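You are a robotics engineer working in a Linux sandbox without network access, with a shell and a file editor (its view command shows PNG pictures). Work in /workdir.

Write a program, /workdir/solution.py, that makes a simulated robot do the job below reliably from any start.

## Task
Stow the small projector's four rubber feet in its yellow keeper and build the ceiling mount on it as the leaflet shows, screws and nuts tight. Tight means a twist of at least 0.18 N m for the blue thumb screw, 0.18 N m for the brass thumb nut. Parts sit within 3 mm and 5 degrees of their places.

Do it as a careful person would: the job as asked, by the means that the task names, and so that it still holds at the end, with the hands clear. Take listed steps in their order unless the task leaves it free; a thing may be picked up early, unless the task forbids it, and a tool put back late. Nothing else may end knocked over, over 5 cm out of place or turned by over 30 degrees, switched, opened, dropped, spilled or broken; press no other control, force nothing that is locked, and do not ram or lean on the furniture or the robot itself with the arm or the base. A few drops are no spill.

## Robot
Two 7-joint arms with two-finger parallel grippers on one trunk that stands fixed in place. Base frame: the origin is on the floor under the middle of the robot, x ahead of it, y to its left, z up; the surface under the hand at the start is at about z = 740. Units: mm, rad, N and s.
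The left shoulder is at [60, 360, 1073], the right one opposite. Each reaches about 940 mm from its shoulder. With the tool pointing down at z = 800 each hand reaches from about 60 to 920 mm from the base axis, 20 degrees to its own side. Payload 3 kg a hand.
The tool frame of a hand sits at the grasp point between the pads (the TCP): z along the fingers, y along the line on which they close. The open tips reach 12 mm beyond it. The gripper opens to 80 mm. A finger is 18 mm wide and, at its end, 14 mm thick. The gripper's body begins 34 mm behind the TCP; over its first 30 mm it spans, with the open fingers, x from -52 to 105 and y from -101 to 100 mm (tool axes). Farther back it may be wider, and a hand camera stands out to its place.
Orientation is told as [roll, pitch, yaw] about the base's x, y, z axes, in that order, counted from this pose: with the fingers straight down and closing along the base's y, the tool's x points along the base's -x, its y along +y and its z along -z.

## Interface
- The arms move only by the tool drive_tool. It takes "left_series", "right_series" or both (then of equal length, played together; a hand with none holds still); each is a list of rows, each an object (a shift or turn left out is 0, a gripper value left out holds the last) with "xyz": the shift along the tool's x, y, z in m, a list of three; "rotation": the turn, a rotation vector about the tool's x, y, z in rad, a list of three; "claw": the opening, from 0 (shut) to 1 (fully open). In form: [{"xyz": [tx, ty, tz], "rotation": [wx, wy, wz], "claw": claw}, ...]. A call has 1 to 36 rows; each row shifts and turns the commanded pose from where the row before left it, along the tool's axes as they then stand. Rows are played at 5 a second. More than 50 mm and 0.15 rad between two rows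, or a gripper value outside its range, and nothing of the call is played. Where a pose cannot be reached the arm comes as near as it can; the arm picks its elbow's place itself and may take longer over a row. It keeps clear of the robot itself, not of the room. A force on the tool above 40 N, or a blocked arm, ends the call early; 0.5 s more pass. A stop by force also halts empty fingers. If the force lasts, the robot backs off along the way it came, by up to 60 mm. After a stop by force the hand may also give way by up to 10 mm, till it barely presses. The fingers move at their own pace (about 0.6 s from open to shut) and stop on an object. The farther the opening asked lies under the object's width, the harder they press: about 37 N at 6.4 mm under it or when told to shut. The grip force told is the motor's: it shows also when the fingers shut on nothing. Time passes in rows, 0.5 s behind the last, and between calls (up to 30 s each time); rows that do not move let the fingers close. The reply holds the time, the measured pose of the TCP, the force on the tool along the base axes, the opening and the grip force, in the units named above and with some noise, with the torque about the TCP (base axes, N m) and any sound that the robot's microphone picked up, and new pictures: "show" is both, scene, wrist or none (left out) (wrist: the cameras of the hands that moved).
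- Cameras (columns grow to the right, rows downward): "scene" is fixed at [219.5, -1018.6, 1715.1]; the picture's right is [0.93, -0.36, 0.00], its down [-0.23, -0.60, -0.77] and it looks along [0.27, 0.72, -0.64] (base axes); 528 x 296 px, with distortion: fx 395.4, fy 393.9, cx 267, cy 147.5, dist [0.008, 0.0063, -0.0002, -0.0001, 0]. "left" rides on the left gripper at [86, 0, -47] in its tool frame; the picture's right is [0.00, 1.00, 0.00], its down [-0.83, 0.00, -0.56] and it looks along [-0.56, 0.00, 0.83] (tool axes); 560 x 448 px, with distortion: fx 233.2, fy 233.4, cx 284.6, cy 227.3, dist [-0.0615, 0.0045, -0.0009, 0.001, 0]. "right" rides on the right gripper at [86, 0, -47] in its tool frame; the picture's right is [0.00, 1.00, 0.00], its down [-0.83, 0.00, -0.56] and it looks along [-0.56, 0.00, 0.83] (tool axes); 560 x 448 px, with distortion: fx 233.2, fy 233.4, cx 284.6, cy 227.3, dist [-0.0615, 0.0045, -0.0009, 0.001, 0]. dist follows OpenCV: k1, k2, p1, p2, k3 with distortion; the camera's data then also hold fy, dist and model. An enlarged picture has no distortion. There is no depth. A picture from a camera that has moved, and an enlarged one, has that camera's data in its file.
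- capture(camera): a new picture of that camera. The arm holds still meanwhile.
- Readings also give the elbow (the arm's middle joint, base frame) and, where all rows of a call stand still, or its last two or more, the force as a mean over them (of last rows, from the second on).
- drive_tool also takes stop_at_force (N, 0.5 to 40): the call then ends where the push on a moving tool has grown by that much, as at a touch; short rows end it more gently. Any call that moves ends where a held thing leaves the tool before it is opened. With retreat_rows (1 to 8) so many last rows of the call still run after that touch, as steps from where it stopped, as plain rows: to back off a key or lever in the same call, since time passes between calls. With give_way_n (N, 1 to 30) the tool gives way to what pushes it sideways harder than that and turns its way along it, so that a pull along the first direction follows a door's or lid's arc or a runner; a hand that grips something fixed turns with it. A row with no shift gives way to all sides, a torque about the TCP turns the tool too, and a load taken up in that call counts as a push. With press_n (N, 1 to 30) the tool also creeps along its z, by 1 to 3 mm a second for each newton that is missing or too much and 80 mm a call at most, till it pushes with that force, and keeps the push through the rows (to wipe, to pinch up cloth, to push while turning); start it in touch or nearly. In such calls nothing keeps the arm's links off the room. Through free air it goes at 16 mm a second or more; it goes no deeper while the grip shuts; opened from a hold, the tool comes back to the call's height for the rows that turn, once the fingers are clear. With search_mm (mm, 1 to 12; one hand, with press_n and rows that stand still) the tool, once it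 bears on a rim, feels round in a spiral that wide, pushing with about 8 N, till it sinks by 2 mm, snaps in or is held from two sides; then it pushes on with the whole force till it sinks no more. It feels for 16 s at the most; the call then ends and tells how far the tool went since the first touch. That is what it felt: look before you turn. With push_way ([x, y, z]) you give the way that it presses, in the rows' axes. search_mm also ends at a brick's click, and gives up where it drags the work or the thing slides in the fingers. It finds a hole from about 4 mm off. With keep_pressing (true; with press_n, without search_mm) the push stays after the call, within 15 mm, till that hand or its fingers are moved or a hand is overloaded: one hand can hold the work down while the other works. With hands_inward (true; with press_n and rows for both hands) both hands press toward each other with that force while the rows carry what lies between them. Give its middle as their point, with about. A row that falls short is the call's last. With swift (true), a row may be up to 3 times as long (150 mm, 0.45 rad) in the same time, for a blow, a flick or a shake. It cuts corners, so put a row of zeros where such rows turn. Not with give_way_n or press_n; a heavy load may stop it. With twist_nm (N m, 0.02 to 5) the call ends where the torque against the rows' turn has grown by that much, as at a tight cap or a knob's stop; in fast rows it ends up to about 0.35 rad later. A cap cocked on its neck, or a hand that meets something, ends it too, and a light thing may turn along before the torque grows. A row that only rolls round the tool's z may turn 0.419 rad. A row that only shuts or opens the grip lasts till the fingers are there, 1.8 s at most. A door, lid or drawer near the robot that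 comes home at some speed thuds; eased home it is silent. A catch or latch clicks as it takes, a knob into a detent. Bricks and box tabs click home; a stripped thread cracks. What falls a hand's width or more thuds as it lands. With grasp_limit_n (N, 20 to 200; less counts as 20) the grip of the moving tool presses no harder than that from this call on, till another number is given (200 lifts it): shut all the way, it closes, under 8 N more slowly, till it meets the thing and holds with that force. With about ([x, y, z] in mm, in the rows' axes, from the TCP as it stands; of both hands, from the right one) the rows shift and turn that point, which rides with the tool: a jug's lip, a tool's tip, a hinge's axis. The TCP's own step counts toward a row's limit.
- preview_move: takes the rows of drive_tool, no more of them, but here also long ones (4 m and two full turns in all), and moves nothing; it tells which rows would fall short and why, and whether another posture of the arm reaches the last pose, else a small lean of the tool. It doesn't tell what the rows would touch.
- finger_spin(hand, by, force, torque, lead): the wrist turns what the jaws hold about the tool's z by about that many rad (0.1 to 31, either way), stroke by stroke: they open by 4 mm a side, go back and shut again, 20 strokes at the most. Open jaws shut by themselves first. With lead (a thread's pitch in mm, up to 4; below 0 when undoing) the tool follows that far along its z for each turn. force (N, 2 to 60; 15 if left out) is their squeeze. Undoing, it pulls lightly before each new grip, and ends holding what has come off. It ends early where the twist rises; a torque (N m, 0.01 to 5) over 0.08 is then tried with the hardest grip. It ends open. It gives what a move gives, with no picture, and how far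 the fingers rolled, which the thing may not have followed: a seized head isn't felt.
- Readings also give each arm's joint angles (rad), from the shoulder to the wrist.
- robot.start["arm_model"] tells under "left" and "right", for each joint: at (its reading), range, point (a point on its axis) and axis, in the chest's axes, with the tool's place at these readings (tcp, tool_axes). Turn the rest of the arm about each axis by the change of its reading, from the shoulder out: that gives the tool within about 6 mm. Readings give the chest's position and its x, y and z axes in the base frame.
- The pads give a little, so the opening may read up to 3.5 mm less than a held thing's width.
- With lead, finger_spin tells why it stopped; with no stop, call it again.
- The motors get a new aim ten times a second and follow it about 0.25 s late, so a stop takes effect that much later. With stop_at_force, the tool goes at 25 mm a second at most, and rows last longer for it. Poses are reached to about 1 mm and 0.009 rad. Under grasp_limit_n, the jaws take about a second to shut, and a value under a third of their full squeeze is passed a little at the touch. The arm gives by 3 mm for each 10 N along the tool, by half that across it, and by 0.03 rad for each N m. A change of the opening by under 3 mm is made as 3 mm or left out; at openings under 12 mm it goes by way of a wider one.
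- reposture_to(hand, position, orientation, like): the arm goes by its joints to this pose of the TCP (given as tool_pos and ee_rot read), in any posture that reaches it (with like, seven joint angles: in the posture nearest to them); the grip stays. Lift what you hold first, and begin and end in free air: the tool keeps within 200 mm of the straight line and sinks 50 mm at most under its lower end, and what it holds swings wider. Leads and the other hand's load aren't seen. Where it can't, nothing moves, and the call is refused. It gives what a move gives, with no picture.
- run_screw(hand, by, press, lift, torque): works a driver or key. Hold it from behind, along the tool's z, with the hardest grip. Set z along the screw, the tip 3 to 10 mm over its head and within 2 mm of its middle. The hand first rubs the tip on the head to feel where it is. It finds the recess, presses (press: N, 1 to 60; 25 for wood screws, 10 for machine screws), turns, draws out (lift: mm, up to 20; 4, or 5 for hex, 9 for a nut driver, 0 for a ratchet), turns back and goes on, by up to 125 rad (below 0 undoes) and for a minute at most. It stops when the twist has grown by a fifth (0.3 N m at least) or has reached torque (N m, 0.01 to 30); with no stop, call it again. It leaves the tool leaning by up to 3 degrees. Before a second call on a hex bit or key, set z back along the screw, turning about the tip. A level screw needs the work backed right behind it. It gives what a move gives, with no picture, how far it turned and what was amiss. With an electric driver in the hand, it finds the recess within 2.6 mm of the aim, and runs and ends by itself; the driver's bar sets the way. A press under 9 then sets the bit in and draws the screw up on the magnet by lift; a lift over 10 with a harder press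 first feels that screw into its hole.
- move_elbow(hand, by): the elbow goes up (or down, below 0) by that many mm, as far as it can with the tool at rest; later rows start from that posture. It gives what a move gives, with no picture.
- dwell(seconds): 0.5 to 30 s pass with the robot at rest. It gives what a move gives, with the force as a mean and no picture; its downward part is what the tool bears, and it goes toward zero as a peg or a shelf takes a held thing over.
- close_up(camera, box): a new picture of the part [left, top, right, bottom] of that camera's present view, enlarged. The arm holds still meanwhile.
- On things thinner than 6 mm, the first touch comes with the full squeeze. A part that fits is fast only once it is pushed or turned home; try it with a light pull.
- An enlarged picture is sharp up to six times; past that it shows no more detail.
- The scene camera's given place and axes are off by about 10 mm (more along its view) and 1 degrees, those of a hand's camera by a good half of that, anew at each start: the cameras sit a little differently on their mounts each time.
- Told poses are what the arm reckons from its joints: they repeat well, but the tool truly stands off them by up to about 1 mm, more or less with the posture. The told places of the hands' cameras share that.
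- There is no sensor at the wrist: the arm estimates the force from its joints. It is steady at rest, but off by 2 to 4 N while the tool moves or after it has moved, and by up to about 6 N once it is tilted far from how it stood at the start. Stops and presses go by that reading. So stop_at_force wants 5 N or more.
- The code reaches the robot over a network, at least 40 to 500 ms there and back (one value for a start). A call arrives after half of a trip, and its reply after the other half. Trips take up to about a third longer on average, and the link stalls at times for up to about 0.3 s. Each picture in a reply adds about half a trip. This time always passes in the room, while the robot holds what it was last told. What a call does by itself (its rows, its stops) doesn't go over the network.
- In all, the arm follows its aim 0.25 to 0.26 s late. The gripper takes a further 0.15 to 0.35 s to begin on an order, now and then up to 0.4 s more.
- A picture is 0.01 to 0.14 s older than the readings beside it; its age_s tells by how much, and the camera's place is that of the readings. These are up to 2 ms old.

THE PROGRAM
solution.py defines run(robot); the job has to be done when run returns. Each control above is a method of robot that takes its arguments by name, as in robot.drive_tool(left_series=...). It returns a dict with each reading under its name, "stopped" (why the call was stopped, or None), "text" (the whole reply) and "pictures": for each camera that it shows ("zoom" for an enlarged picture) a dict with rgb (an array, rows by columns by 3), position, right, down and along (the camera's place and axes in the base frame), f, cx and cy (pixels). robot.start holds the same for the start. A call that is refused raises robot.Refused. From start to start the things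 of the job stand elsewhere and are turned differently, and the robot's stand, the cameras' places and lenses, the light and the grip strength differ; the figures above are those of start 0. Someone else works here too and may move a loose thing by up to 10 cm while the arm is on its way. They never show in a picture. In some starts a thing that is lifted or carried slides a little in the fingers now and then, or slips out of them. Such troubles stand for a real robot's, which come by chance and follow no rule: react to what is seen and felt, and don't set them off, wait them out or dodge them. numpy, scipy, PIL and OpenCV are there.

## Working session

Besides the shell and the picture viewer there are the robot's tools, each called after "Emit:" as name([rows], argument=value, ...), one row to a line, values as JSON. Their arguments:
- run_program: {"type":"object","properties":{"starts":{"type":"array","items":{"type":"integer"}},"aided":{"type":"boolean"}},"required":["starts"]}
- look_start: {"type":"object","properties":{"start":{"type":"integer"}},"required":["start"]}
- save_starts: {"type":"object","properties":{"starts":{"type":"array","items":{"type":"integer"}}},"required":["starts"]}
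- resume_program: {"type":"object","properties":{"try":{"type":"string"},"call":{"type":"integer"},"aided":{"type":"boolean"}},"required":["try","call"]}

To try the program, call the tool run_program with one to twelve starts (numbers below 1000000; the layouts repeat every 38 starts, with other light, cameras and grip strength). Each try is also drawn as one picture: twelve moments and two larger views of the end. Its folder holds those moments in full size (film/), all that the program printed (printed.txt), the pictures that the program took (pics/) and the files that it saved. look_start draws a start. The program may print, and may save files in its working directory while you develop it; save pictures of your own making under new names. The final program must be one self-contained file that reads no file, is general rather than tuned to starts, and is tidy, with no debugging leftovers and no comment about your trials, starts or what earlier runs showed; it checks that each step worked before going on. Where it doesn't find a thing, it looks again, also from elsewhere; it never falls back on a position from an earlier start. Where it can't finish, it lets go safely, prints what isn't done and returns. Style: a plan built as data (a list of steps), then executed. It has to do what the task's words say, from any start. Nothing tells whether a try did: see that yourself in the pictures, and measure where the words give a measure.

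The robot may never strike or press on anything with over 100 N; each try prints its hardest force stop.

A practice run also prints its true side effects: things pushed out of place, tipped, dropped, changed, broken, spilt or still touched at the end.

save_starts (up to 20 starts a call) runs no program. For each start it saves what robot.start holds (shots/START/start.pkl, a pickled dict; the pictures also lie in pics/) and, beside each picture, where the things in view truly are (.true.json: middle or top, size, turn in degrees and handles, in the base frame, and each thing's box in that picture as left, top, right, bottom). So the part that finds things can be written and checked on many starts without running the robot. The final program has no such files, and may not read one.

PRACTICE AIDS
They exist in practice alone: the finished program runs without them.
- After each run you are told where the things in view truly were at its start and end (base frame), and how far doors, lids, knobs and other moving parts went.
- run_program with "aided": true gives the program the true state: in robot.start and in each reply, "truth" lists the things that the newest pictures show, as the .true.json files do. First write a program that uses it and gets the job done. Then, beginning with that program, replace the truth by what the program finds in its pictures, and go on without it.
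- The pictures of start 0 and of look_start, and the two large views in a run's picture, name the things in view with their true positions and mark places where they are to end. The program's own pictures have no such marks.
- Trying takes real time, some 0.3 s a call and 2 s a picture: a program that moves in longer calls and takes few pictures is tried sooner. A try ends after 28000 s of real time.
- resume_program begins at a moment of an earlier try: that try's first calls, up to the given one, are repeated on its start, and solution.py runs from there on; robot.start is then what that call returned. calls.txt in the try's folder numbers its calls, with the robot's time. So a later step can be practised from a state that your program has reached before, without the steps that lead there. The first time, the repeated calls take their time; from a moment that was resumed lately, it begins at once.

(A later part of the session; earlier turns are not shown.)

```bash
cd /workdir; cat src/d_arm.py src/e_hand.py src/f_scene.py src/g_search.py
```

```text
# -------------------------------------------------------------------------------------------- kinematics

def spin(axis, angle, v):
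    c, s = np.cos(angle)[..., None], np.sin(angle)[..., None]
    return v * c + np.cross(axis, v) * s + axis * (v @ axis)[..., None] * (1 - c)


def angle_about(axis, a, b):
    return np.arctan2(np.cross(a, b) @ axis, dot(a, b) - (a @ axis) * (b @ axis))


def two_turns(first, second, p, q):
    """Both pairs of angles about two square axes that take p to q (second, then first); NaN where none does."""
    a, b = q @ first, p @ second
    rest = dot(p, p) - a * a - b * b
    rest = np.sqrt(np.where(rest >= 0, rest, np.nan)) * np.reshape([1, -1], (2,) + (1,) * rest.ndim)
    middle = a[..., None] * first + b[..., None] * second + rest[..., None] * np.cross(first, second)
    return angle_about(first, middle, q), angle_about(second, p, middle)


class Arm:
    """A seven-joint arm whose first three axes meet in the shoulder and whose fifth and sixth in the wrist."""

    def __init__(self, model, chest):
        self.zero = np.array(model['at'])
        self.low, self.high = np.array(model['range']).T
        self.points, self.axes = apply(chest, model['point']), unit(model['axis']) @ chest[:3, :3].T
        self.tool_at_zero = chest @ frame(model['tcp'], np.array(model['tool_axes']).T)
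        self.shoulder, self.elbow, self.wrist = self.points[[1, 3, 5]]
        self.easy = np.array([0, 0.3, 0, 1.8, 0, 1.1, (self.low[6] + self.high[6]) / 2])

    def links(self, joints):
        """How each link has moved from the model's posture."""
        poses = [np.eye(4)]
        for k, (point, axis) in enumerate(zip(self.points, self.axes)):
            axes = rotation(axis, joints[..., k] - self.zero[k])
            poses.append(poses[-1] @ frame(point - axes @ point, axes))
        return poses[1:]

    def tool(self, joints):
        return self.links(joints)[6] @ self.tool_at_zero

    def balls(self, joints):
        """Spheres round the forearm and the wrist (postures x spheres x 4)."""
        links = self.links(joints)
        groups = [(3, [self.elbow + share * (self.wrist - self.elbow) for share in (0, 0.25, 0.5, 0.75)], 85),
                  (4, [self.wrist + side * self.axes[5] for side in (-80, -40, 0, 40, 80)], 60)]
        found = [(np.array(points) @ np.swapaxes(links[k][:, :3, :3], 1, 2) + links[k][:, None, :3, 3], radius)
                 for k, points, radius in groups]
        return np.hstack([np.dstack([points, np.full(points.shape[:2], radius)]) for points, radius in found])

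    def strain(self, joints):
        """A cost that grows towards the joints' limits and the stretched elbow; infinite beyond them."""
        room = np.minimum(joints - self.low, self.high - joints)
        room[..., 3] = np.minimum(room[..., 3], joints[..., 3] - 0.58)
        cost = (12 * np.maximum(0.45 - room, 0) ** 2 + [.1, .05, .15, .03, .12, .03, .05] * (joints - self.easy) ** 2).sum(-1)
        return np.where((room > 0.06).all(-1), cost, np.inf)

    def postures(self, poses, near=None, pull=0.0):
        """The easiest posture for each tool pose (pull weighs the way from the near one) and its cost."""
        e, s, w = self.axes, self.shoulder, self.wrist
        moves = poses @ inverse(self.tool_at_zero)
        last = np.linspace(self.low[6] + 0.1, self.high[6] - 0.1, 56) - self.zero[6]
        shoulder = ((s - moves[:, :3, 3])[:, None] @ moves[:, :3, :3])
        shoulder = spin(e[6], last, shoulder - self.points[6]) + self.points[6] - w
        upper, fore = s - self.elbow, w - self.elbow
        bend = (upper @ upper + fore @ fore - dot(shoulder, shoulder)) / (2 * np.linalg.norm(upper) * np.linalg.norm(fore))
        fourth = wrap(angle_about(e[3], fore, -upper) + np.pi - np.arccos(np.where(np.abs(bend) < 1, bend, np.nan)))
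        fifth, sixth = two_turns(e[4], e[5], shoulder, spin(e[3], -fourth, upper) - fore)
        outer = self.in_range(np.stack(np.broadcast_arrays(fourth, fifth, sixth, last), -1), 3)
        valid = ((outer > self.low[3:]) & (outer < self.high[3:])).all(-1)
        which, outer = np.nonzero(valid)[1], outer[valid]
        seen = []
        for v in e[2], e[1]:
            for k in range(3, 7):
                v = spin(e[k], self.zero[k] - outer[:, k - 3], v)
            seen.append((moves[which, :3, :3] @ v[..., None])[..., 0])
        first, second = two_turns(e[0], e[1], np.broadcast_to(e[2], seen[0].shape), seen[0])
        third = angle_about(e[2], e[1], spin(e[1], -second, spin(e[0], -first, seen[1])))
        inner = self.in_range(np.stack([first, second, third], -1), 0).reshape(-1, 3)
        joints, which = np.c_[inner, np.vstack([outer, outer])], np.r_[which, which]
        cost = self.strain(joints) + (pull * ((joints - near) ** 2).sum(-1) if pull else 0)
        order = np.argsort(-np.nan_to_num(cost, nan=np.inf, posinf=np.inf))
        best, costs = np.tile(self.easy, (len(poses), 1)), np.full(len(poses), np.inf)
        order = order[np.isfinite(cost[order])]
        best[which[order]], costs[which[order]] = joints[order], cost[order]
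        return best, costs

    def in_range(self, changes, first):
        span = slice(first, first + changes.shape[-1])
        middle = (self.low[span] + self.high[span]) / 2
        return middle + wrap(self.zero[span] + changes - middle)


# ------------------------------------------------------------------------------------------------- hands

class Setback(Exception):
    """A step did not go as planned and has to be thought over."""


def camera_pose(picture):
    left, _, right = np.linalg.svd(np.array([picture['right'], picture['down'], picture['along']]).T)
    return frame(picture['position'], left @ right)


class Hand:
    """One arm with its gripper and camera."""

    def __init__(self, robot, side, readings):
        self.robot, self.side, self.readings = robot, side, readings
        self.arm = Arm(readings['arm_model'][side], frame(readings['chest position'], np.array(readings['chest axes']).T))
        picture = readings['pictures'][side]
        self.mount = inverse(self.pose) @ camera_pose(picture)
        self.wide = View(picture, np.eye(4))
        self.bulge = picture['dist'][0]
        found = hues(picture['rgb']).reshape(-1, 3)
        self.wood = np.median(found[(found[:, 0] - found[:, 1] > 0.45) & (found[:, 2] > 3.9)], 0)
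        self.aim = self.pose  # where the next rows are taken to start
        self.load = self.grip = self.hold = None  # the thing in the jaws, how it was taken and its pose in the tool
        outward = 1 if side == 'left' else -1
        self.home = self.arm.postures(frame([[380, 470 * outward, 1100]], DOWN))[0][0]

    def reading(self, name):
        return np.array(self.readings[f'{self.side}_{name}'], float)

    @property
    def pose(self):
        return frame(self.reading('tool_pos'), Rotation.from_euler('xyz', self.reading('ee_rot')).as_matrix() @ DOWN)

    @property
    def joints(self):
        return self.reading('joint angles')

    @property
    def gap(self):
        return float(self.reading('finger_gap'))

    def call(self, control, **arguments):
        try:
            reply = getattr(self.robot, control)(**arguments)
        except self.robot.Refused as refusal:
            raise Setback(f'{control} was refused: {refusal}') from None
        self.readings.update(reply)
        if control in ('reposture_to', 'finger_spin') or reply.get('stopped') or 'press_n' in arguments:
            self.aim = self.pose
        if self.load:
            self.load.pose = self.pose @ self.hold
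        return reply

    def play(self, rows, **options):
        """Play rows; tells why they were stopped, if they were."""
        for k in range(0, len(rows), 36):
            stopped = self.call('drive_tool', **{f'{self.side}_series': rows[k:k + 36]}, **options)['stopped']
            if stopped:
                return stopped

    def move(self, *poses, step=40.0, rest=0, **options):
        """Go through the poses in straight lines, step mm to the row, then stand still for some rows."""
        rows, here = [], between(self.aim, self.pose, 0.6)
        for pose in poses:
            first = here
            distance, angle = apart(first, pose)
            count = max(1, int(np.ceil(max(distance / step, angle / 0.13))))
            for k in range(1, count + 1):
                there = between(first, pose, k / count)
                twist, here = to_twist(inverse(here) @ there), there
                rows.append({'xyz': (twist[:3] / 1000).tolist(), 'rotation': twist[3:].tolist()})
        self.aim = here
        stopped = self.play(rows + [{'xyz': [0, 0, 0]}] * rest, **options)
        if apart(self.aim, self.pose)[0] > 6:
            self.aim = self.pose
            return stopped or 'it fell short'
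        return stopped

    def reposture(self, joints):
        pose = self.arm.tool(joints)
        angles = Rotation.from_matrix(pose[:3, :3] @ DOWN).as_euler('xyz')
        return self.call('reposture_to', hand=self.side, position=pose[:3, 3].tolist(), orientation=angles.tolist(),
                         like=joints.tolist())['stopped']

    def jaws(self, gap, **options):
        self.play([{'claw': float(np.clip(gap / 80, 0, 1))}], **options)

    def zoom(self, box):
        picture = self.call('close_up', camera=self.side, box=[int(round(v)) for v in box])['pictures']['zoom']
        return View(picture, self.pose @ self.mount, hand_solids(self.gap).moved(self.pose), self.wood)

    def look(self, point, radius):
        """An enlarged view of a ball in the room, or None where the camera does not face it."""
        local, lens = apply(inverse(self.pose @ self.mount), point), self.wide
        slope = local[:2] / max(local[2], 1.0)
        middle = lens.centre + lens.focal * slope * (1 + self.bulge * min(slope @ slope, 3))
        if not lens.inside(middle, 0):
            return None
        half = lens.size / 2 * np.clip(2 * radius * lens.focal / local[2] / lens.size[1], 1 / 6, 1)
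        middle = np.clip(middle, half, lens.size - half)
        return self.zoom(np.r_[middle - half, middle + half])


# ------------------------------------------------------------------------------------------------- scene

class Thing:
    def __init__(self, kind, pose):
        self.kind, self.pose = kind, pose
        self.step = None  # the step that has put it in its place

    @property
    def solids(self):
        return self.kind.shape.solids.moved(self.pose)

    @property
    def middle(self):
        return apply(self.pose, self.kind.middle)


class Scene:
    """What is known of the things on the table."""

    def __init__(self, table):
        self.table = table
        self.things = []
        self.free = np.zeros((0, 2))  # points of the table that were seen bare
        self.outline = rectangle(2000, 2000)  # of the table, anticlockwise

    def all(self, kind):
        return [thing for thing in self.things if thing.kind is kind]

    @property
    def projector(self):
        return self.all(PROJECTOR)[0]

    def solids(self, *but):
        top = block((-200, -2000, self.table - 60), (2000, 2000, self.table))
        return sum((thing.solids for thing in self.things if thing not in but), top)

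    def over_table(self, points, margin=0.0):
        inside = np.ones(len(points), bool)
        for corner, way in zip(self.outline, unit(np.roll(self.outline, -1, 0) - self.outline)):
            inside &= (points[:, :2] - corner) @ [-way[1], way[0]] > margin
        return inside

    def riders(self):
        """The things that stand on the projector."""
        local = [np.abs(apply(inverse(self.projector.pose), thing.middle) - [0, 0, 140]) for thing in self.things]
        return [thing for thing, place in zip(self.things, local)
                if (place < [130, 105, 60]).all() and thing.kind is not PROJECTOR]

    def place(self, thing, pose):
        if thing.kind is PROJECTOR:
            for rider in self.riders():
                rider.pose = pose @ inverse(thing.pose) @ rider.pose
        thing.pose = pose




# ------------------------------------------------------------------------------------------------ search

class Volume:
    """How well some views agree on a colour in each cell of a box, leaving out what the known things hide."""

    CELL = 2.5

    def __init__(self, views, colour, low, high, things):
        self.low = np.array(low, float)
        count = ((np.array(high) - low) / self.CELL).astype(int) + 1
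        levels = self.low[2] + self.CELL * np.arange(count[2])
        sums = np.zeros((count[2], count[1], count[0], 2), np.float32)
        for view in views:
            evidence, lens = np.log(0.08 + 0.92 * view.share(colour)), view.small_lens()
            cover = np.zeros_like(evidence) + view.heights(view.hand)
            for thing in things:
                cover = np.maximum(cover, view.heights(thing.solids) * (2 if thing.kind.colour == colour else 1))
            corners = np.c_[rectangle(0.5, 0.5) + 0.5, np.ones(4)] * [*evidence.shape[::-1], 1] @ np.linalg.inv(lens).T
            for level, height in zip(sums, levels):
                ground = view.eye + corners * (height - view.eye[2]) / np.minimum(corners[:, 2:], -1e-5)
                cells = (ground[:, :2] - self.low[:2]) / self.CELL
                (x0, y0), (x1, y1) = np.clip([cells.min(0), cells.max(0) + 1], 0, count[:2]).astype(int)
                if x1 > x0 and y1 > y0 and height < view.eye[2] - 40:
                    origin = np.r_[self.low[:2] + self.CELL * np.array([x0, y0]), height] - view.eye
                    seen = (cover < height).astype(np.float32)
                    level[y0:y1, x0:x1] += cv2.warpPerspective(
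                        cv2.merge([evidence * seen, seen]), lens @ np.c_[self.CELL * X, self.CELL * Y, origin],
                        (x1 - x0, y1 - y0), flags=cv2.INTER_LINEAR | cv2.WARP_INVERSE_MAP)
        sums[:, :, [0, -1]] = sums[:, [0, -1]] = sums[[0, -1]] = (-2, 1)
        # What few views show counts against a match, both inside a shape and around it.
        self.inner, self.outer = (np.exp((sums[..., 0] + doubt) / (sums[..., 1] + 0.5)).T for doubt in (-0.5, -0.25))

    def cells(self, points):
        index = np.clip(((points - self.low) / self.CELL + 0.5).astype(np.int32), 0, np.array(self.inner.shape) - 1)
        return tuple(np.moveaxis(index, -1, 0))

    def points(self, least):
        return self.low + self.CELL * np.argwhere(self.inner > least)

    def score(self, kind, poses, count=None):
        """How much more of the colour there is inside a kind's shape than around it, at each of some poses."""
        turned, places = np.swapaxes(poses[:, :3, :3], 1, 2).astype(np.float32), poses[:, None, :3, 3].astype(np.float32)
        inner, outer = (values[self.cells(points[:count].astype(np.float32) @ turned + places)].mean(1)
                        for values, points in ((self.inner, kind.inner), (self.outer, kind.outer)))
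        return inner - 0.75 * outer

    def climb(self, kind, poses, random, tilt):
        """Jog each pose to a better score nearby."""
        scores, centre = self.score(kind, poses), kind.inner.mean(0)
        spread = np.repeat([3 + kind.radius / 25, tilt], 3) * (1 if kind.grips else np.array([1, 1, 0, 0, 0, 1]))
        for share in (1, 1, 0.7, 0.5, 0.35, 0.25):
            jogs = random.normal(size=(len(poses) * 50, 6)) * spread * share
            tried = np.repeat(poses, 50, 0)
            axes = Rotation.from_rotvec(jogs[:, 3:]).as_matrix() @ tried[:, :3, :3]
            tried = frame(tried[:, :3, 3] + (tried[:, :3, :3] - axes) @ centre + jogs[:, :3], axes)
            found = self.score(kind, tried).reshape(-1, 50)
            better = found.max(1) > scores
            poses[better] = tried[found.argmax(1) + 50 * np.arange(len(poses))][better]
            scores = np.maximum(scores, found.max(1))
        return poses, scores

    def guesses(self, kind, scene, random):
        """Poses, with their scores, that all lie at the place where the colour fits a kind best."""
        seeds, count = self.points(0.45), 40000
        seeds = seeds[scene.over_table(seeds)]
        if not len(seeds):
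            return []
        attitudes, anchors, seeds = (a[random.integers(len(a), size=count)] for a in (kind.attitudes, kind.inner, seeds))
        poses = frame(seeds - (attitudes[:, :3, :3] @ anchors[..., None])[..., 0], attitudes[:, :3, :3])
        if not kind.grips:
            poses[:, 2, 3] = scene.table
        poses = poses[np.argsort(-self.score(kind, poses, 24))[:2000]]
        poses, scores = self.climb(kind, poses[np.argsort(-self.score(kind, poses))[:40]], random, 0.1)
        best, centre = poses[scores.argmax()], kind.inner.mean(0)
        poses = np.vstack([frame(apply(best, centre)) @ kind.attitudes @ frame(-centre), [best]])
        poses, scores = self.climb(kind, poses, random, 0.05)
        restful = (np.abs(poses[:, 2, None, :3] - np.array(kind.rests)[:, 2, :3]).max(-1) < 0.25).any(1)
        kept = []
        for k in np.argsort(-scores - 0.1 * restful):
            if scores[k] > scores.max() - 0.2 and all(twist_between(kind, poses[k], pose) > 0.4 for pose, _ in kept):
                kept.append((poses[k], scores[k]))
        return kept

    def erase(self, solids):
        low, high = solids.bounds()
        box = tuple(slice(a, b + 1) for a, b in zip(self.cells(low.min(0) - 12), self.cells(high.max(0) + 12)))
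        index = np.argwhere(self.inner[box] > 0.3) + [part.start for part in box]
        self.inner[tuple(index[solids.distance(self.low + self.CELL * index) < 10].T)] = 0.3


def twist_between(kind, a, b):
    """The angle between two poses of a kind, leaving out its symmetries."""
    if kind.round:
        return angle_between(a[:3, 2], b[:3, 2])
    return np.arccos(np.clip((np.einsum('ij,kij->k', a[:3, :3], (b @ kind.turns)[:, :3, :3]).max() - 1) / 2, -1, 1))


def measure(kind, poses, views, blockers, random):
    """The best fit of a kind's edges, begun from each of some rough poses at one place."""
    points = apply(poses[0], kind.balls[:, :3])
    worth = [(view.inside(view.project(points)) & ((blockers + view.hand).hits(view.eye, points) > 0.97)).mean()
             * view.scale(points.mean(0)) if view.inside(view.project(points)).any() else 0 for view in views]
    views = [views[k] for k in np.argsort(worth)[::-1][:4 if kind.round else 7] if worth[k] > 0]
    spread = np.array([5, 5, 5, 0.15, 0.15, 0.15] if kind.grips else [8, 8, 0.5, 0.003, 0.003, 0.1])
    reach = 2.5 + kind.radius / 30

    fits = []
    for k in range(len(poses) + 24):
        pose = poses[k] if k < len(poses) else fits[k % 3 % len(fits)].pose
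        if k >= len(poses):
            centre = apply(pose, kind.inner.mean(0))
            pose = frame(centre) @ from_twist(random.normal(size=6) * spread * 1.3) @ frame(-centre) @ pose
        fits = sorted(fits + [fit(kind.shape, pose, views, spread, blockers, 2.5 * reach, reach, 0.4)], key=evidence)[::-1]
        if k >= min(2, len(poses) - 1) and not min(0.015 * k, 0.4) < fits[0].support < 0.7:
            break
    sides = [np.eye(4)] + [frame(kind.inner.mean(0)) @ turn(X, np.pi) @ frame(-kind.inner.mean(0))] * kind.round
    return max((fit(kind.shape, fits[0].pose @ side, views, spread, blockers, 0.0, 1.8, 0.4) for side in sides), key=evidence)


def find(kind, count, views, scene, region, random):
    """Look for up to so many more things of a kind in a region (two corners) of the table."""
    volume = Volume(views, kind.colour, *region, scene.things)
    found = []
    for _ in range(count + 6):
        guesses = volume.guesses(kind, scene, random)
        if not guesses or guesses[0][1] < 0.1 or sum(merit > 0.6 for merit, _ in found) >= count:
            break
        volume.erase(kind.shape.solids.moved(guesses[0][0]))
        best = measure(kind, [pose for pose, _ in guesses[:30]], views, scene.solids(), random)
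        thing = Thing(kind, best.pose)
        thing.note = (best.support, guesses[0][1])
        merit = best.support * best.count / (best.count + 0.1 * len(kind.shape.edges))
        twins = [entry for entry in found if np.mean(entry[1].solids.distance(apply(thing.pose, kind.inner)) < 2) > 0.3]
        if all(merit > other for other, _ in twins):
            found = [entry for entry in found if entry not in twins] + [(merit, thing)]
    return [thing for merit, thing in sorted(found, key=lambda entry: -entry[0])]


def map_table(views, scene, region):
    """Note where the table shows bare, and its outline."""
    low, high = (np.r_[corner[:2], scene.table + side * Volume.CELL] for corner, side in zip(region, (-0.5, 1.6)))
    bare = (Volume(views, 'wood', low, high, []).inner[..., 1] > 0.45).astype(np.uint8)
    bare = cv2.morphologyEx(cv2.medianBlur(bare, 5), cv2.MORPH_OPEN, np.ones((5, 5)))
    _, labels, sizes, _ = cv2.connectedComponentsWithStats(bare)
    wood = np.argwhere(labels == 1 + sizes[1:, cv2.CC_STAT_AREA].argmax())
    scene.outline = low[:2] + Volume.CELL * cv2.convexHull(wood)[:, 0]
    scene.free = low[:2] + Volume.CELL * 6 * np.argwhere(cv2.erode(bare, np.ones((15, 15)))[::6, ::6])
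```

```bash
cd /workdir; cat src/h_planner.py src/i_plan.py src/j_work.py
```

```text
# ----------------------------------------------------------------------------------------------- planner

HOVER = 70.0
Transfer = namedtuple('Transfer', 'hand grip source source_joints target target_joints final')


class Planner:
    """Finds grips, stops on the way and paths that are within reach and clear of the scene."""

    def __init__(self, scene, hands):
        self.scene, self.hands = scene, hands
        self.random = np.random.default_rng(1)

    def chances(self, kind, poses, solids, roll=0.6):
        """Cost (hands x poses x grips) and posture for having the jaws round a thing at each of some poses."""
        tools = (poses[:, None] @ np.array([grip.tool for grip in kind.grips])).reshape(-1, 4, 4)
        lean, rolled = np.arccos(np.clip(-tools[:, 2, 2], -1, 1)), np.abs(tools[:, 2, 1])
        cost = np.tile([grip.cost for grip in kind.grips], len(poses)) + 0.6 * lean ** 2 + 4 * rolled ** 2
        fingers = np.array([finger_balls(grip.width + JAW_PLAY) for grip in kind.grips])
        live = np.flatnonzero((lean < 1.62) & (rolled < roll))
        for spheres, least, easy in ((PALM[::9], 4, 4), (PALM, 4, 16), (fingers, 0.7, 3)):
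            room = solids.room(carried(tools[live], spheres[live % len(fingers)] if spheres is fingers else spheres), easy)
            cost[live] += 1.5 * ((easy - room) / easy) ** 2
            live = live[room >= least]
        costs, joints = np.full((2, len(tools)), np.inf), np.zeros((2, len(tools), 7))
        for k, hand in enumerate(self.hands):
            joints[k, live], strain = hand.arm.postures(tools[live])
            reached = live[np.isfinite(strain)]
            room = solids.room(hand.arm.balls(joints[k, reached]), 10)
            costs[k, reached] = np.where(room >= 10, cost[reached] + strain[np.isfinite(strain)], np.inf)
        return costs.reshape(2, len(poses), -1), joints.reshape(2, len(poses), -1, 7)

    def stops(self, thing, solids):
        """Poses on the table and on the projector where a thing can be set down to be gripped anew."""
        kind, scene = thing.kind, self.scene
        spots = np.c_[scene.free, np.full(len(scene.free), scene.table + 15)]
        room = Solids(solids.poses[1:], solids.sizes[1:]).distance(spots)
        merit = np.minimum(room, 110 + kind.radius) - 0.08 * np.hypot(spots[:, 0] - 520, spots[:, 1])
        places = []
        while len(places) < 7 and merit.max(initial=-np.inf) > -np.inf:
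            best = spots[merit.argmax()]
            merit[np.linalg.norm(spots - best, axis=1) < 90] = -np.inf
            places += [(shift(best[0], best[1], scene.table), kind.rests)]
        if kind in (NUT, SPACER, FOOT, POST, DISC):
            tops = [(0, 0, PLATEAU)] + [(x, 86, DECK) for x in (-45, 0, 45) if kind.round] + [
                (x, 0, DECK) for x in (-110, 110) if kind.round]
            places += [(scene.projector.pose @ shift(*top), kind.rests[:1]) for top in tops]
        found = []
        for place, rests in places:
            for rest in rests:
                count = 1 if kind.round and rest[2, 2] > 0.99 else 6 if kind is DISC else 12
                found += [place @ turn(Z, k * np.pi / 6) @ rest for k in range(count)]
        found = np.reshape(found, (-1, 4, 4))
        return found[solids.room(carried(shift(z=7) @ found, kind.balls), 6) >= 6]

    def transfers(self, things, goal, noise=0.0, extra=Solids()):
        """Ways, best first, to begin bringing one of the things to the goal (or just elsewhere, without one)."""
        kind = things[0].kind
        found = []
        for staged in (False, True):
            for thing in things:
                solids = self.scene.solids(thing)
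                found += self.routes(thing, goal, solids, self.stops(thing, solids + extra) if staged else [], noise)
                if staged and found and min(cost for cost, _, _ in found) < 9:
                    break
            if found and min(cost for cost, _, _ in found) < 5 and not noise:
                break
        return [(thing, transfer) for _, thing, transfer in sorted(found, key=lambda way: way[0])]

    def routes(self, thing, goal, solids, stops, noise):
        kind = thing.kind
        ends = [thing.pose] + ([] if goal is None else [goal])
        nodes = []
        for poses, turns, roll in ((ends, kind.turns, 0.6), (stops, kind.turns[::2 if kind.round else 1], 0.4)):
            if len(poses):
                poses = np.array(poses)[:, None] @ turns
                costs, joints = self.chances(kind, poses.reshape(-1, 4, 4), solids, roll)
                costs = costs + noise * self.random.random(costs.shape)
                nodes += zip(poses, np.split(costs, len(poses), 1), np.split(joints, len(poses), 1))
        for k, hand in enumerate(self.hands):
            if hand.load is thing:
                nodes[0][1][:] = np.inf
                nodes[0][1][k, 0, [grip is hand.grip for grip in kind.grips]] = 0
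        best = np.array([costs.min(1).ravel() for _, costs, _ in nodes])
        to_go = np.full(len(nodes), 0.0 if goal is None else np.inf)
        to_go[0] = np.inf
        if goal is not None:
            to_go[1] = 0.0
            for _ in range(3):
                onward = (best[1:] + to_go[1:, None]).min(0)
                to_go[2:] = (best[2:] + onward).min(1) + 3.0
        total = best[0] + best + to_go[:, None]
        ways = []
        for node, choice in zip(*np.unravel_index(np.argsort(total, axis=None)[:40], total.shape)):
            if np.isfinite(total[node, choice]):
                k, g = divmod(choice, len(kind.grips))
                both = []
                for poses, costs, joints in (nodes[0], nodes[node]):
                    variant = costs[k, :, g].argmin()
                    both += [poses[variant], joints[k, variant, g]]
                final = goal is not None and node == 1
                ways.append((total[node, choice], thing, Transfer(self.hands[k], kind.grips[g], *both, final)))
        return ways

    def room(self, hand, joints, solids, gap, load=None, most=30.0):
        """The narrowest gap to the scene for each posture of an arm, with a load (kind and hold) if it has one."""
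        tools = hand.arm.tool(joints)
        spheres = [carried(tools, np.vstack([PALM, finger_balls(gap)])), hand.arm.balls(joints)]
        if load:
            spheres.append(carried(tools @ load[1], load[0].balls))
        return solids.room(np.hstack(spheres), most)

    def follow(self, hand, joints, poses):
        """Postures near the given one for some poses, or None where one is out of reach."""
        found, cost = hand.arm.postures(np.array(poses), joints, 2.0)
        return found if np.isfinite(cost).all() and np.abs(found - joints).max() < 1.3 else None

    def path(self, hand, goal):
        """Postures that lead the hand to the goal posture with room to spare."""
        solids = self.scene.solids(hand.load)
        load = hand.load and (hand.load.kind, hand.hold)
        start = hand.joints
        ends = self.room(hand, np.array([start, goal]), solids, hand.gap, load)

        def raised(joints, height):
            pose = hand.arm.tool(joints)
            rise = self.scene.table + height - pose[2, 3]
            if rise < 25:
                return []
            inward = unit((hand.arm.shoulder - pose[:3, 3]) * [1, 1, 0])
            found, cost = hand.arm.postures(frame(rise * Z + inward * [[0], [0.3 * rise], [rise]]) @ pose, joints, 1.0)
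            return list(found[np.isfinite(cost)][:1])

        ways = [[goal]]
        for height in (170, 250, 340):
            up, down = raised(start, height), raised(goal, height)
            ways += [down + [goal], up + [goal], up + down + [goal]]
        ways += [raised(start, 340) + [hand.home] + raised(goal, 340) + [goal]]
        worst = []
        for way in ways:
            way = self.subdivided(hand, [start] + way)
            joints = np.vstack([np.linspace(a, b, 2 + int(np.abs(b - a).max() / 0.04)) for a, b in zip(way, way[1:])])
            places = hand.arm.tool(joints)[:, :3, 3]
            wanted = np.minimum(25, np.minimum(ends[0] - 1 + 0.25 * np.linalg.norm(places - places[0], axis=1),
                                               ends[1] - 1 + 0.25 * np.linalg.norm(places - places[-1], axis=1)))
            room = self.room(hand, joints, solids, hand.gap, load)
            if (room >= wanted).all():
                return way[1:]
            worst.append(((room - np.minimum(wanted, 5)).min(), way[1:]))
        room, way = max(worst, key=lambda entry: entry[0])
        if room < 0:
            raise Setback('no clear path')
        return way

    def subdivided(self, hand, way):
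        """The same path with more postures where the tool would stray far from a straight line."""
        if len(way) > 2:
            return self.subdivided(hand, way[:2]) + self.subdivided(hand, way[1:])[1:]
        places = hand.arm.tool(np.linspace(*way, 9))[:, :3, 3]
        stray = np.linalg.norm(places - np.linspace(places[0], places[-1], 9), axis=1).max()
        if stray < 150 and places[:, 2].min() > places[[0, -1], 2].min() - 35:
            return way
        return self.subdivided(hand, [way[0], (way[0] + way[1]) / 2, way[1]])

    def outlook(self, hand, joints, tool, marks, first, load=None, gap=None):
        """A posture near a tool pose from which the camera sees the marks (points and radii).

        first is the pose through which the hand goes on to the tool pose.
        """
        solids = self.scene.solids(hand.load, *([load[2]] if load else []))
        offsets = [(up, back, side) for up in (15, 40, 70) for back in (0, 50, 100) for side in (0, 50, 100)]
        poses = np.array([shift(z=up) @ first @ shift(x=-side, z=-back) for up, back, side in offsets])
        found, cost = hand.arm.postures(poses, joints, 1.0)
        cost = cost + np.linalg.norm(poses[:, :3, 3] - first[:3, 3], axis=1) / 40
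        ring = np.vstack([np.c_[circle(*point[:2], radius)[::9], np.full(8, point[2])] for point, radius in marks])
        for k in np.flatnonzero(np.isfinite(cost)):
            camera = poses[k] @ hand.mount
            hiding = hand_solids(gap).moved(poses[k]) + solids.near(camera[:3, 3], 250)
            if load:
                hiding = hiding + load[0].shape.solids.moved(poses[k] @ load[1])
            local = apply(inverse(camera), ring)
            seen = (np.abs(local[:, :2]) < local[:, 2:] * [0.95, 0.75]).all(1) & (hiding.hits(camera[:3, 3], ring) > 0.9)
            cost[k] += 15 * (1 - seen.mean())
        for k in np.argsort(cost)[:np.isfinite(cost).sum()]:
            way = self.follow(hand, found[k], [between(poses[k], first, share) for share in (0, 0.25, 0.5, 0.75, 1)])
            if way is not None and (self.room(hand, way, solids, gap, load) > [8, 4, 3, 2, 0]).all():
                return found[k]


# -------------------------------------------------------------------------------------------------- plan

Step = namedtuple('Step', 'text kind seat marks way depth pitch', defaults=(-Z, 6.0, 0.0))
"""One part to bring to its seat (projector's frame). marks: what it goes into or onto, each as the step that
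placed that thing (None for the projector) and a point; way and depth: how it goes in; pitch: of its thread."""


def build_plan():
    feet = [Step(f'stow rubber foot {k + 1} in the keeper', FOOT, shift(x, y, RING_FLOOR), [(None, (x, y, 88))], depth=5.5)
            for k, (x, y) in enumerate(RINGS)]
    spacers = [Step(f'set spacer {k + 1} in its socket', SPACER, shift(x, y, SOCKET_FLOOR), [(None, (x, y, 94))], depth=5.0)
               for k, (x, y) in enumerate(SOCKETS)]
    bores = [(spacer, (x, y, 107.5)) for spacer, (x, y) in zip(spacers, SOCKETS)]
    arms = [Step(f'lay arm {k + 1} on its spacers', ARM, half @ shift(STUD_X, 0, ARM_TOP), bores[2 * k:2 * k + 2], depth=2.5)
            for k, half in enumerate(HALVES)]
    screws = [Step(f'screw in thumb screw {k + 1}', SCREW, shift(x, y, ARM_TOP), [bores[k]], depth=21.5, pitch=0.8)
              for k, (x, y) in enumerate(SOCKETS)]
    studs = [(arm, (x, 0, 120)) for arm, x in zip(arms, (STUD_X, -STUD_X))]
    disc = Step('lay the disc on the studs', DISC, shift(z=DISC_TOP), studs, depth=15.5)
    nuts = [Step(f'screw on thumb nut {k + 1}', NUT, shift(*stud[1][:2], DISC_TOP), [stud], depth=12.5, pitch=1.0)
            for k, stud in enumerate(studs)]
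    cheeks = [(disc, (0, y, DISC_TOP + PIN_HEIGHT)) for y in (-CHEEK, CHEEK)]
    post = Step('set the drop post in the clevis', POST, shift(z=DISC_TOP), cheeks, depth=45.5)
    pin = Step('push the locking pin in', PIN, frame(cheeks[0][1], rotation(X, np.pi / 2)), cheeks, Y, 46.0)
    return feet + spacers + arms + screws + [disc] + nuts + [post, pin]


# -------------------------------------------------------------------------------------------------- work

SURE = 0.45  # the share of a model's edges that has to show for a fit to count


class Worker:
    """Carries out steps: looks, picks, puts, screws, and checks each result."""

    def __init__(self, robot):
        readings = dict(robot.start)
        self.hands = [Hand(robot, side, readings) for side in ('left', 'right')]
        self.scene = Scene(table=740.0)
        self.planner = Planner(self.scene, self.hands)

    # moving about

    def travel(self, hand, joints):
        for other in self.hands:
            if other is not hand and np.abs(other.joints - other.home).max() > 0.5:
                self.follow_path(other, other.home)
        self.follow_path(hand, joints)

    def follow_path(self, hand, joints):
        for posture in self.planner.path(hand, joints):
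            stopped = hand.reposture(posture)
            if stopped:
                raise Setback(f'the {hand.side} arm was stopped: {stopped}')

    # measuring

    def refit(self, thing, views, search=4.0, spread=(3, 3, 2, 0.05, 0.05, 0.05), axes=np.eye(3)):
        """Measure a thing anew near where it is thought to be; tells whether it was there."""
        views = [view for view in views if view]
        blockers = self.scene.solids(thing)
        found = fit(thing.kind.shape, thing.pose, views, spread, blockers, 0.0, 1.2, axes=axes)
        if search and found.support < 0.8:
            other = fit(thing.kind.shape, thing.pose, views, spread, blockers, search, 1.0, axes=axes)
            found = max(found, other, key=lambda each: each.support)
        if found.support < SURE or found.count < 15:
            return False
        self.scene.place(thing, found.pose)
        return True

    def check_hold(self, hand):
        """Make sure that the load is still in the jaws, and measure how it lies there."""
        thing = hand.load
        if hand.gap < hand.grip.width - 4:
            hand.load = None
            raise Setback(f'the {thing.kind.name} is not in the jaws')
        view = hand.look(thing.middle, thing.kind.radius + 4)
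        if self.refit(thing, [view], 4.0, (1.5, 0.4, 1.5, 0.015, 0.05, 0.015), hand.pose[:3, :3]):
            hand.hold = inverse(hand.pose) @ thing.pose

    def anchor(self, step):
        return next(thing for thing in self.scene.things if thing.step is step) if step else self.scene.projector

    def marks(self, step):
        """Where the step's marks are now, going by the things that bear them."""
        return np.array([apply(self.anchor(by).pose @ inverse(by.seat if by else np.eye(4)), point)
                         for by, point in step.marks])

    def goal(self, step):
        base, marks = self.scene.projector.pose, self.marks(step)
        planned = apply(base, [point for _, point in step.marks])
        twist = angle_about(Z, planned[-1] - planned[0], marks[-1] - marks[0]) if len(marks) > 1 else 0.0
        return frame(marks.mean(0)) @ turn(Z, twist) @ frame(-planned.mean(0)) @ base @ step.seat

    def measure_site(self, hand, step):
        """Measure the things that the step's part goes into or onto."""
        for thing in {self.anchor(by): None for by, _ in step.marks}:
            marks = self.marks(step)[[self.anchor(by) is thing for by, _ in step.marks]]
            view = hand.look(marks.mean(0), 14 if thing.kind is SPACER else 40 if thing.kind is DISC else 26)
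            if not self.refit(thing, [view], 3.0, (1.5, 1.5, 1.0, 0.003, 0.003, 0.01 if thing.kind is DISC else 0.003)):
                raise Setback(f'the {thing.kind.name} is not seen where it should be')

    # picking and putting

    def pick(self, thing, transfer):
        hand, grip = transfer.hand, transfer.grip
        thing.pose = transfer.source
        hover = self.planner.follow(hand, transfer.source_joints, [thing.pose @ grip.tool @ shift(z=-HOVER)])
        self.travel(hand, hover[0])
        hand.jaws(grip.width + JAW_PLAY)
        if not self.refit(thing, [hand.look(thing.middle, thing.kind.radius + 8)], 7.0):
            raise Setback(f'the {thing.kind.name} is not seen where it should be')
        tool = thing.pose @ grip.tool
        lowest = (carried(tool[None], finger_balls(grip.width + JAW_PLAY))[0] @ [0, 0, 1, -1]).min()
        tool = shift(z=max(0, self.scene.table + 1.2 - lowest)) @ tool
        stopped = hand.move(tool @ shift(z=-26), step=25) or hand.move(tool, step=5, stop_at_force=7)
        if stopped and apart(hand.pose, tool)[0] > 2.5:
            hand.move(tool @ shift(z=-HOVER))
            raise Setback(f'the fingers met something on the way to the {thing.kind.name}')
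        hand.jaws(0)
        if abs(hand.gap - grip.width + 1) > 3.5:
            hand.jaws(max(hand.gap, grip.width) + JAW_PLAY)
            hand.move(tool @ shift(z=-HOVER))
            raise Setback(f'the jaws did not close on the {thing.kind.name} as planned')
        hold = inverse(hand.pose) @ thing.pose
        hold[1, 3] = inverse(grip.tool)[1, 3]
        hand.load, hand.grip, hand.hold = thing, grip, hold
        hand.move(shift(z=25) @ hand.pose, step=9, rest=1)
        self.check_hold(hand)

    def put(self, step, transfer):
        """Bring the load to a stop on its way or into its seat."""
        hand, target = transfer.hand, transfer.target
        thing = hand.load
        way, depth = (self.scene.projector.pose[:3, :3] @ step.way, step.depth) if transfer.final else (-Z, 2.0)

        def tool(height):
            return frame(-height * way) @ target @ inverse(hand.hold)

        marks = [(mark, 8) for mark in self.marks(step)] if transfer.final else [(target[:3, 3], 8)]
        outlook = self.planner.outlook(hand, transfer.target_joints, tool(0), marks, tool(depth + 8),
                                       (thing.kind, hand.hold, thing), hand.gap)
        if outlook is None:
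            raise Setback('no clear way in')
        self.travel(hand, outlook)
        if transfer.final:
            variant = inverse(self.goal(step)) @ target
            self.measure_site(hand, step)
            target = self.goal(step) @ variant
        self.check_hold(hand)
        hand.move(tool(depth + 8), step=25)
        hand.move(tool(depth + 2), step=3)
        hand.move(tool(-1.0), step=2.5, stop_at_force=7)
        left = (target[:3, 3] - thing.pose[:3, 3]) @ way
        print('   left %.2f' % left, 'off', thing.pose[:3, 3] - target[:3, 3], 'F', hand.reading('ft_force'))
        return target

    def release(self, hand):
        thing, hand.load = hand.load, None
        hand.jaws(hand.grip.width + JAW_PLAY)
        hand.move(hand.pose @ shift(z=-HOVER), step=18, rest=1)
        return self.refit(thing, [hand.look(thing.middle, thing.kind.radius + 8)])
```

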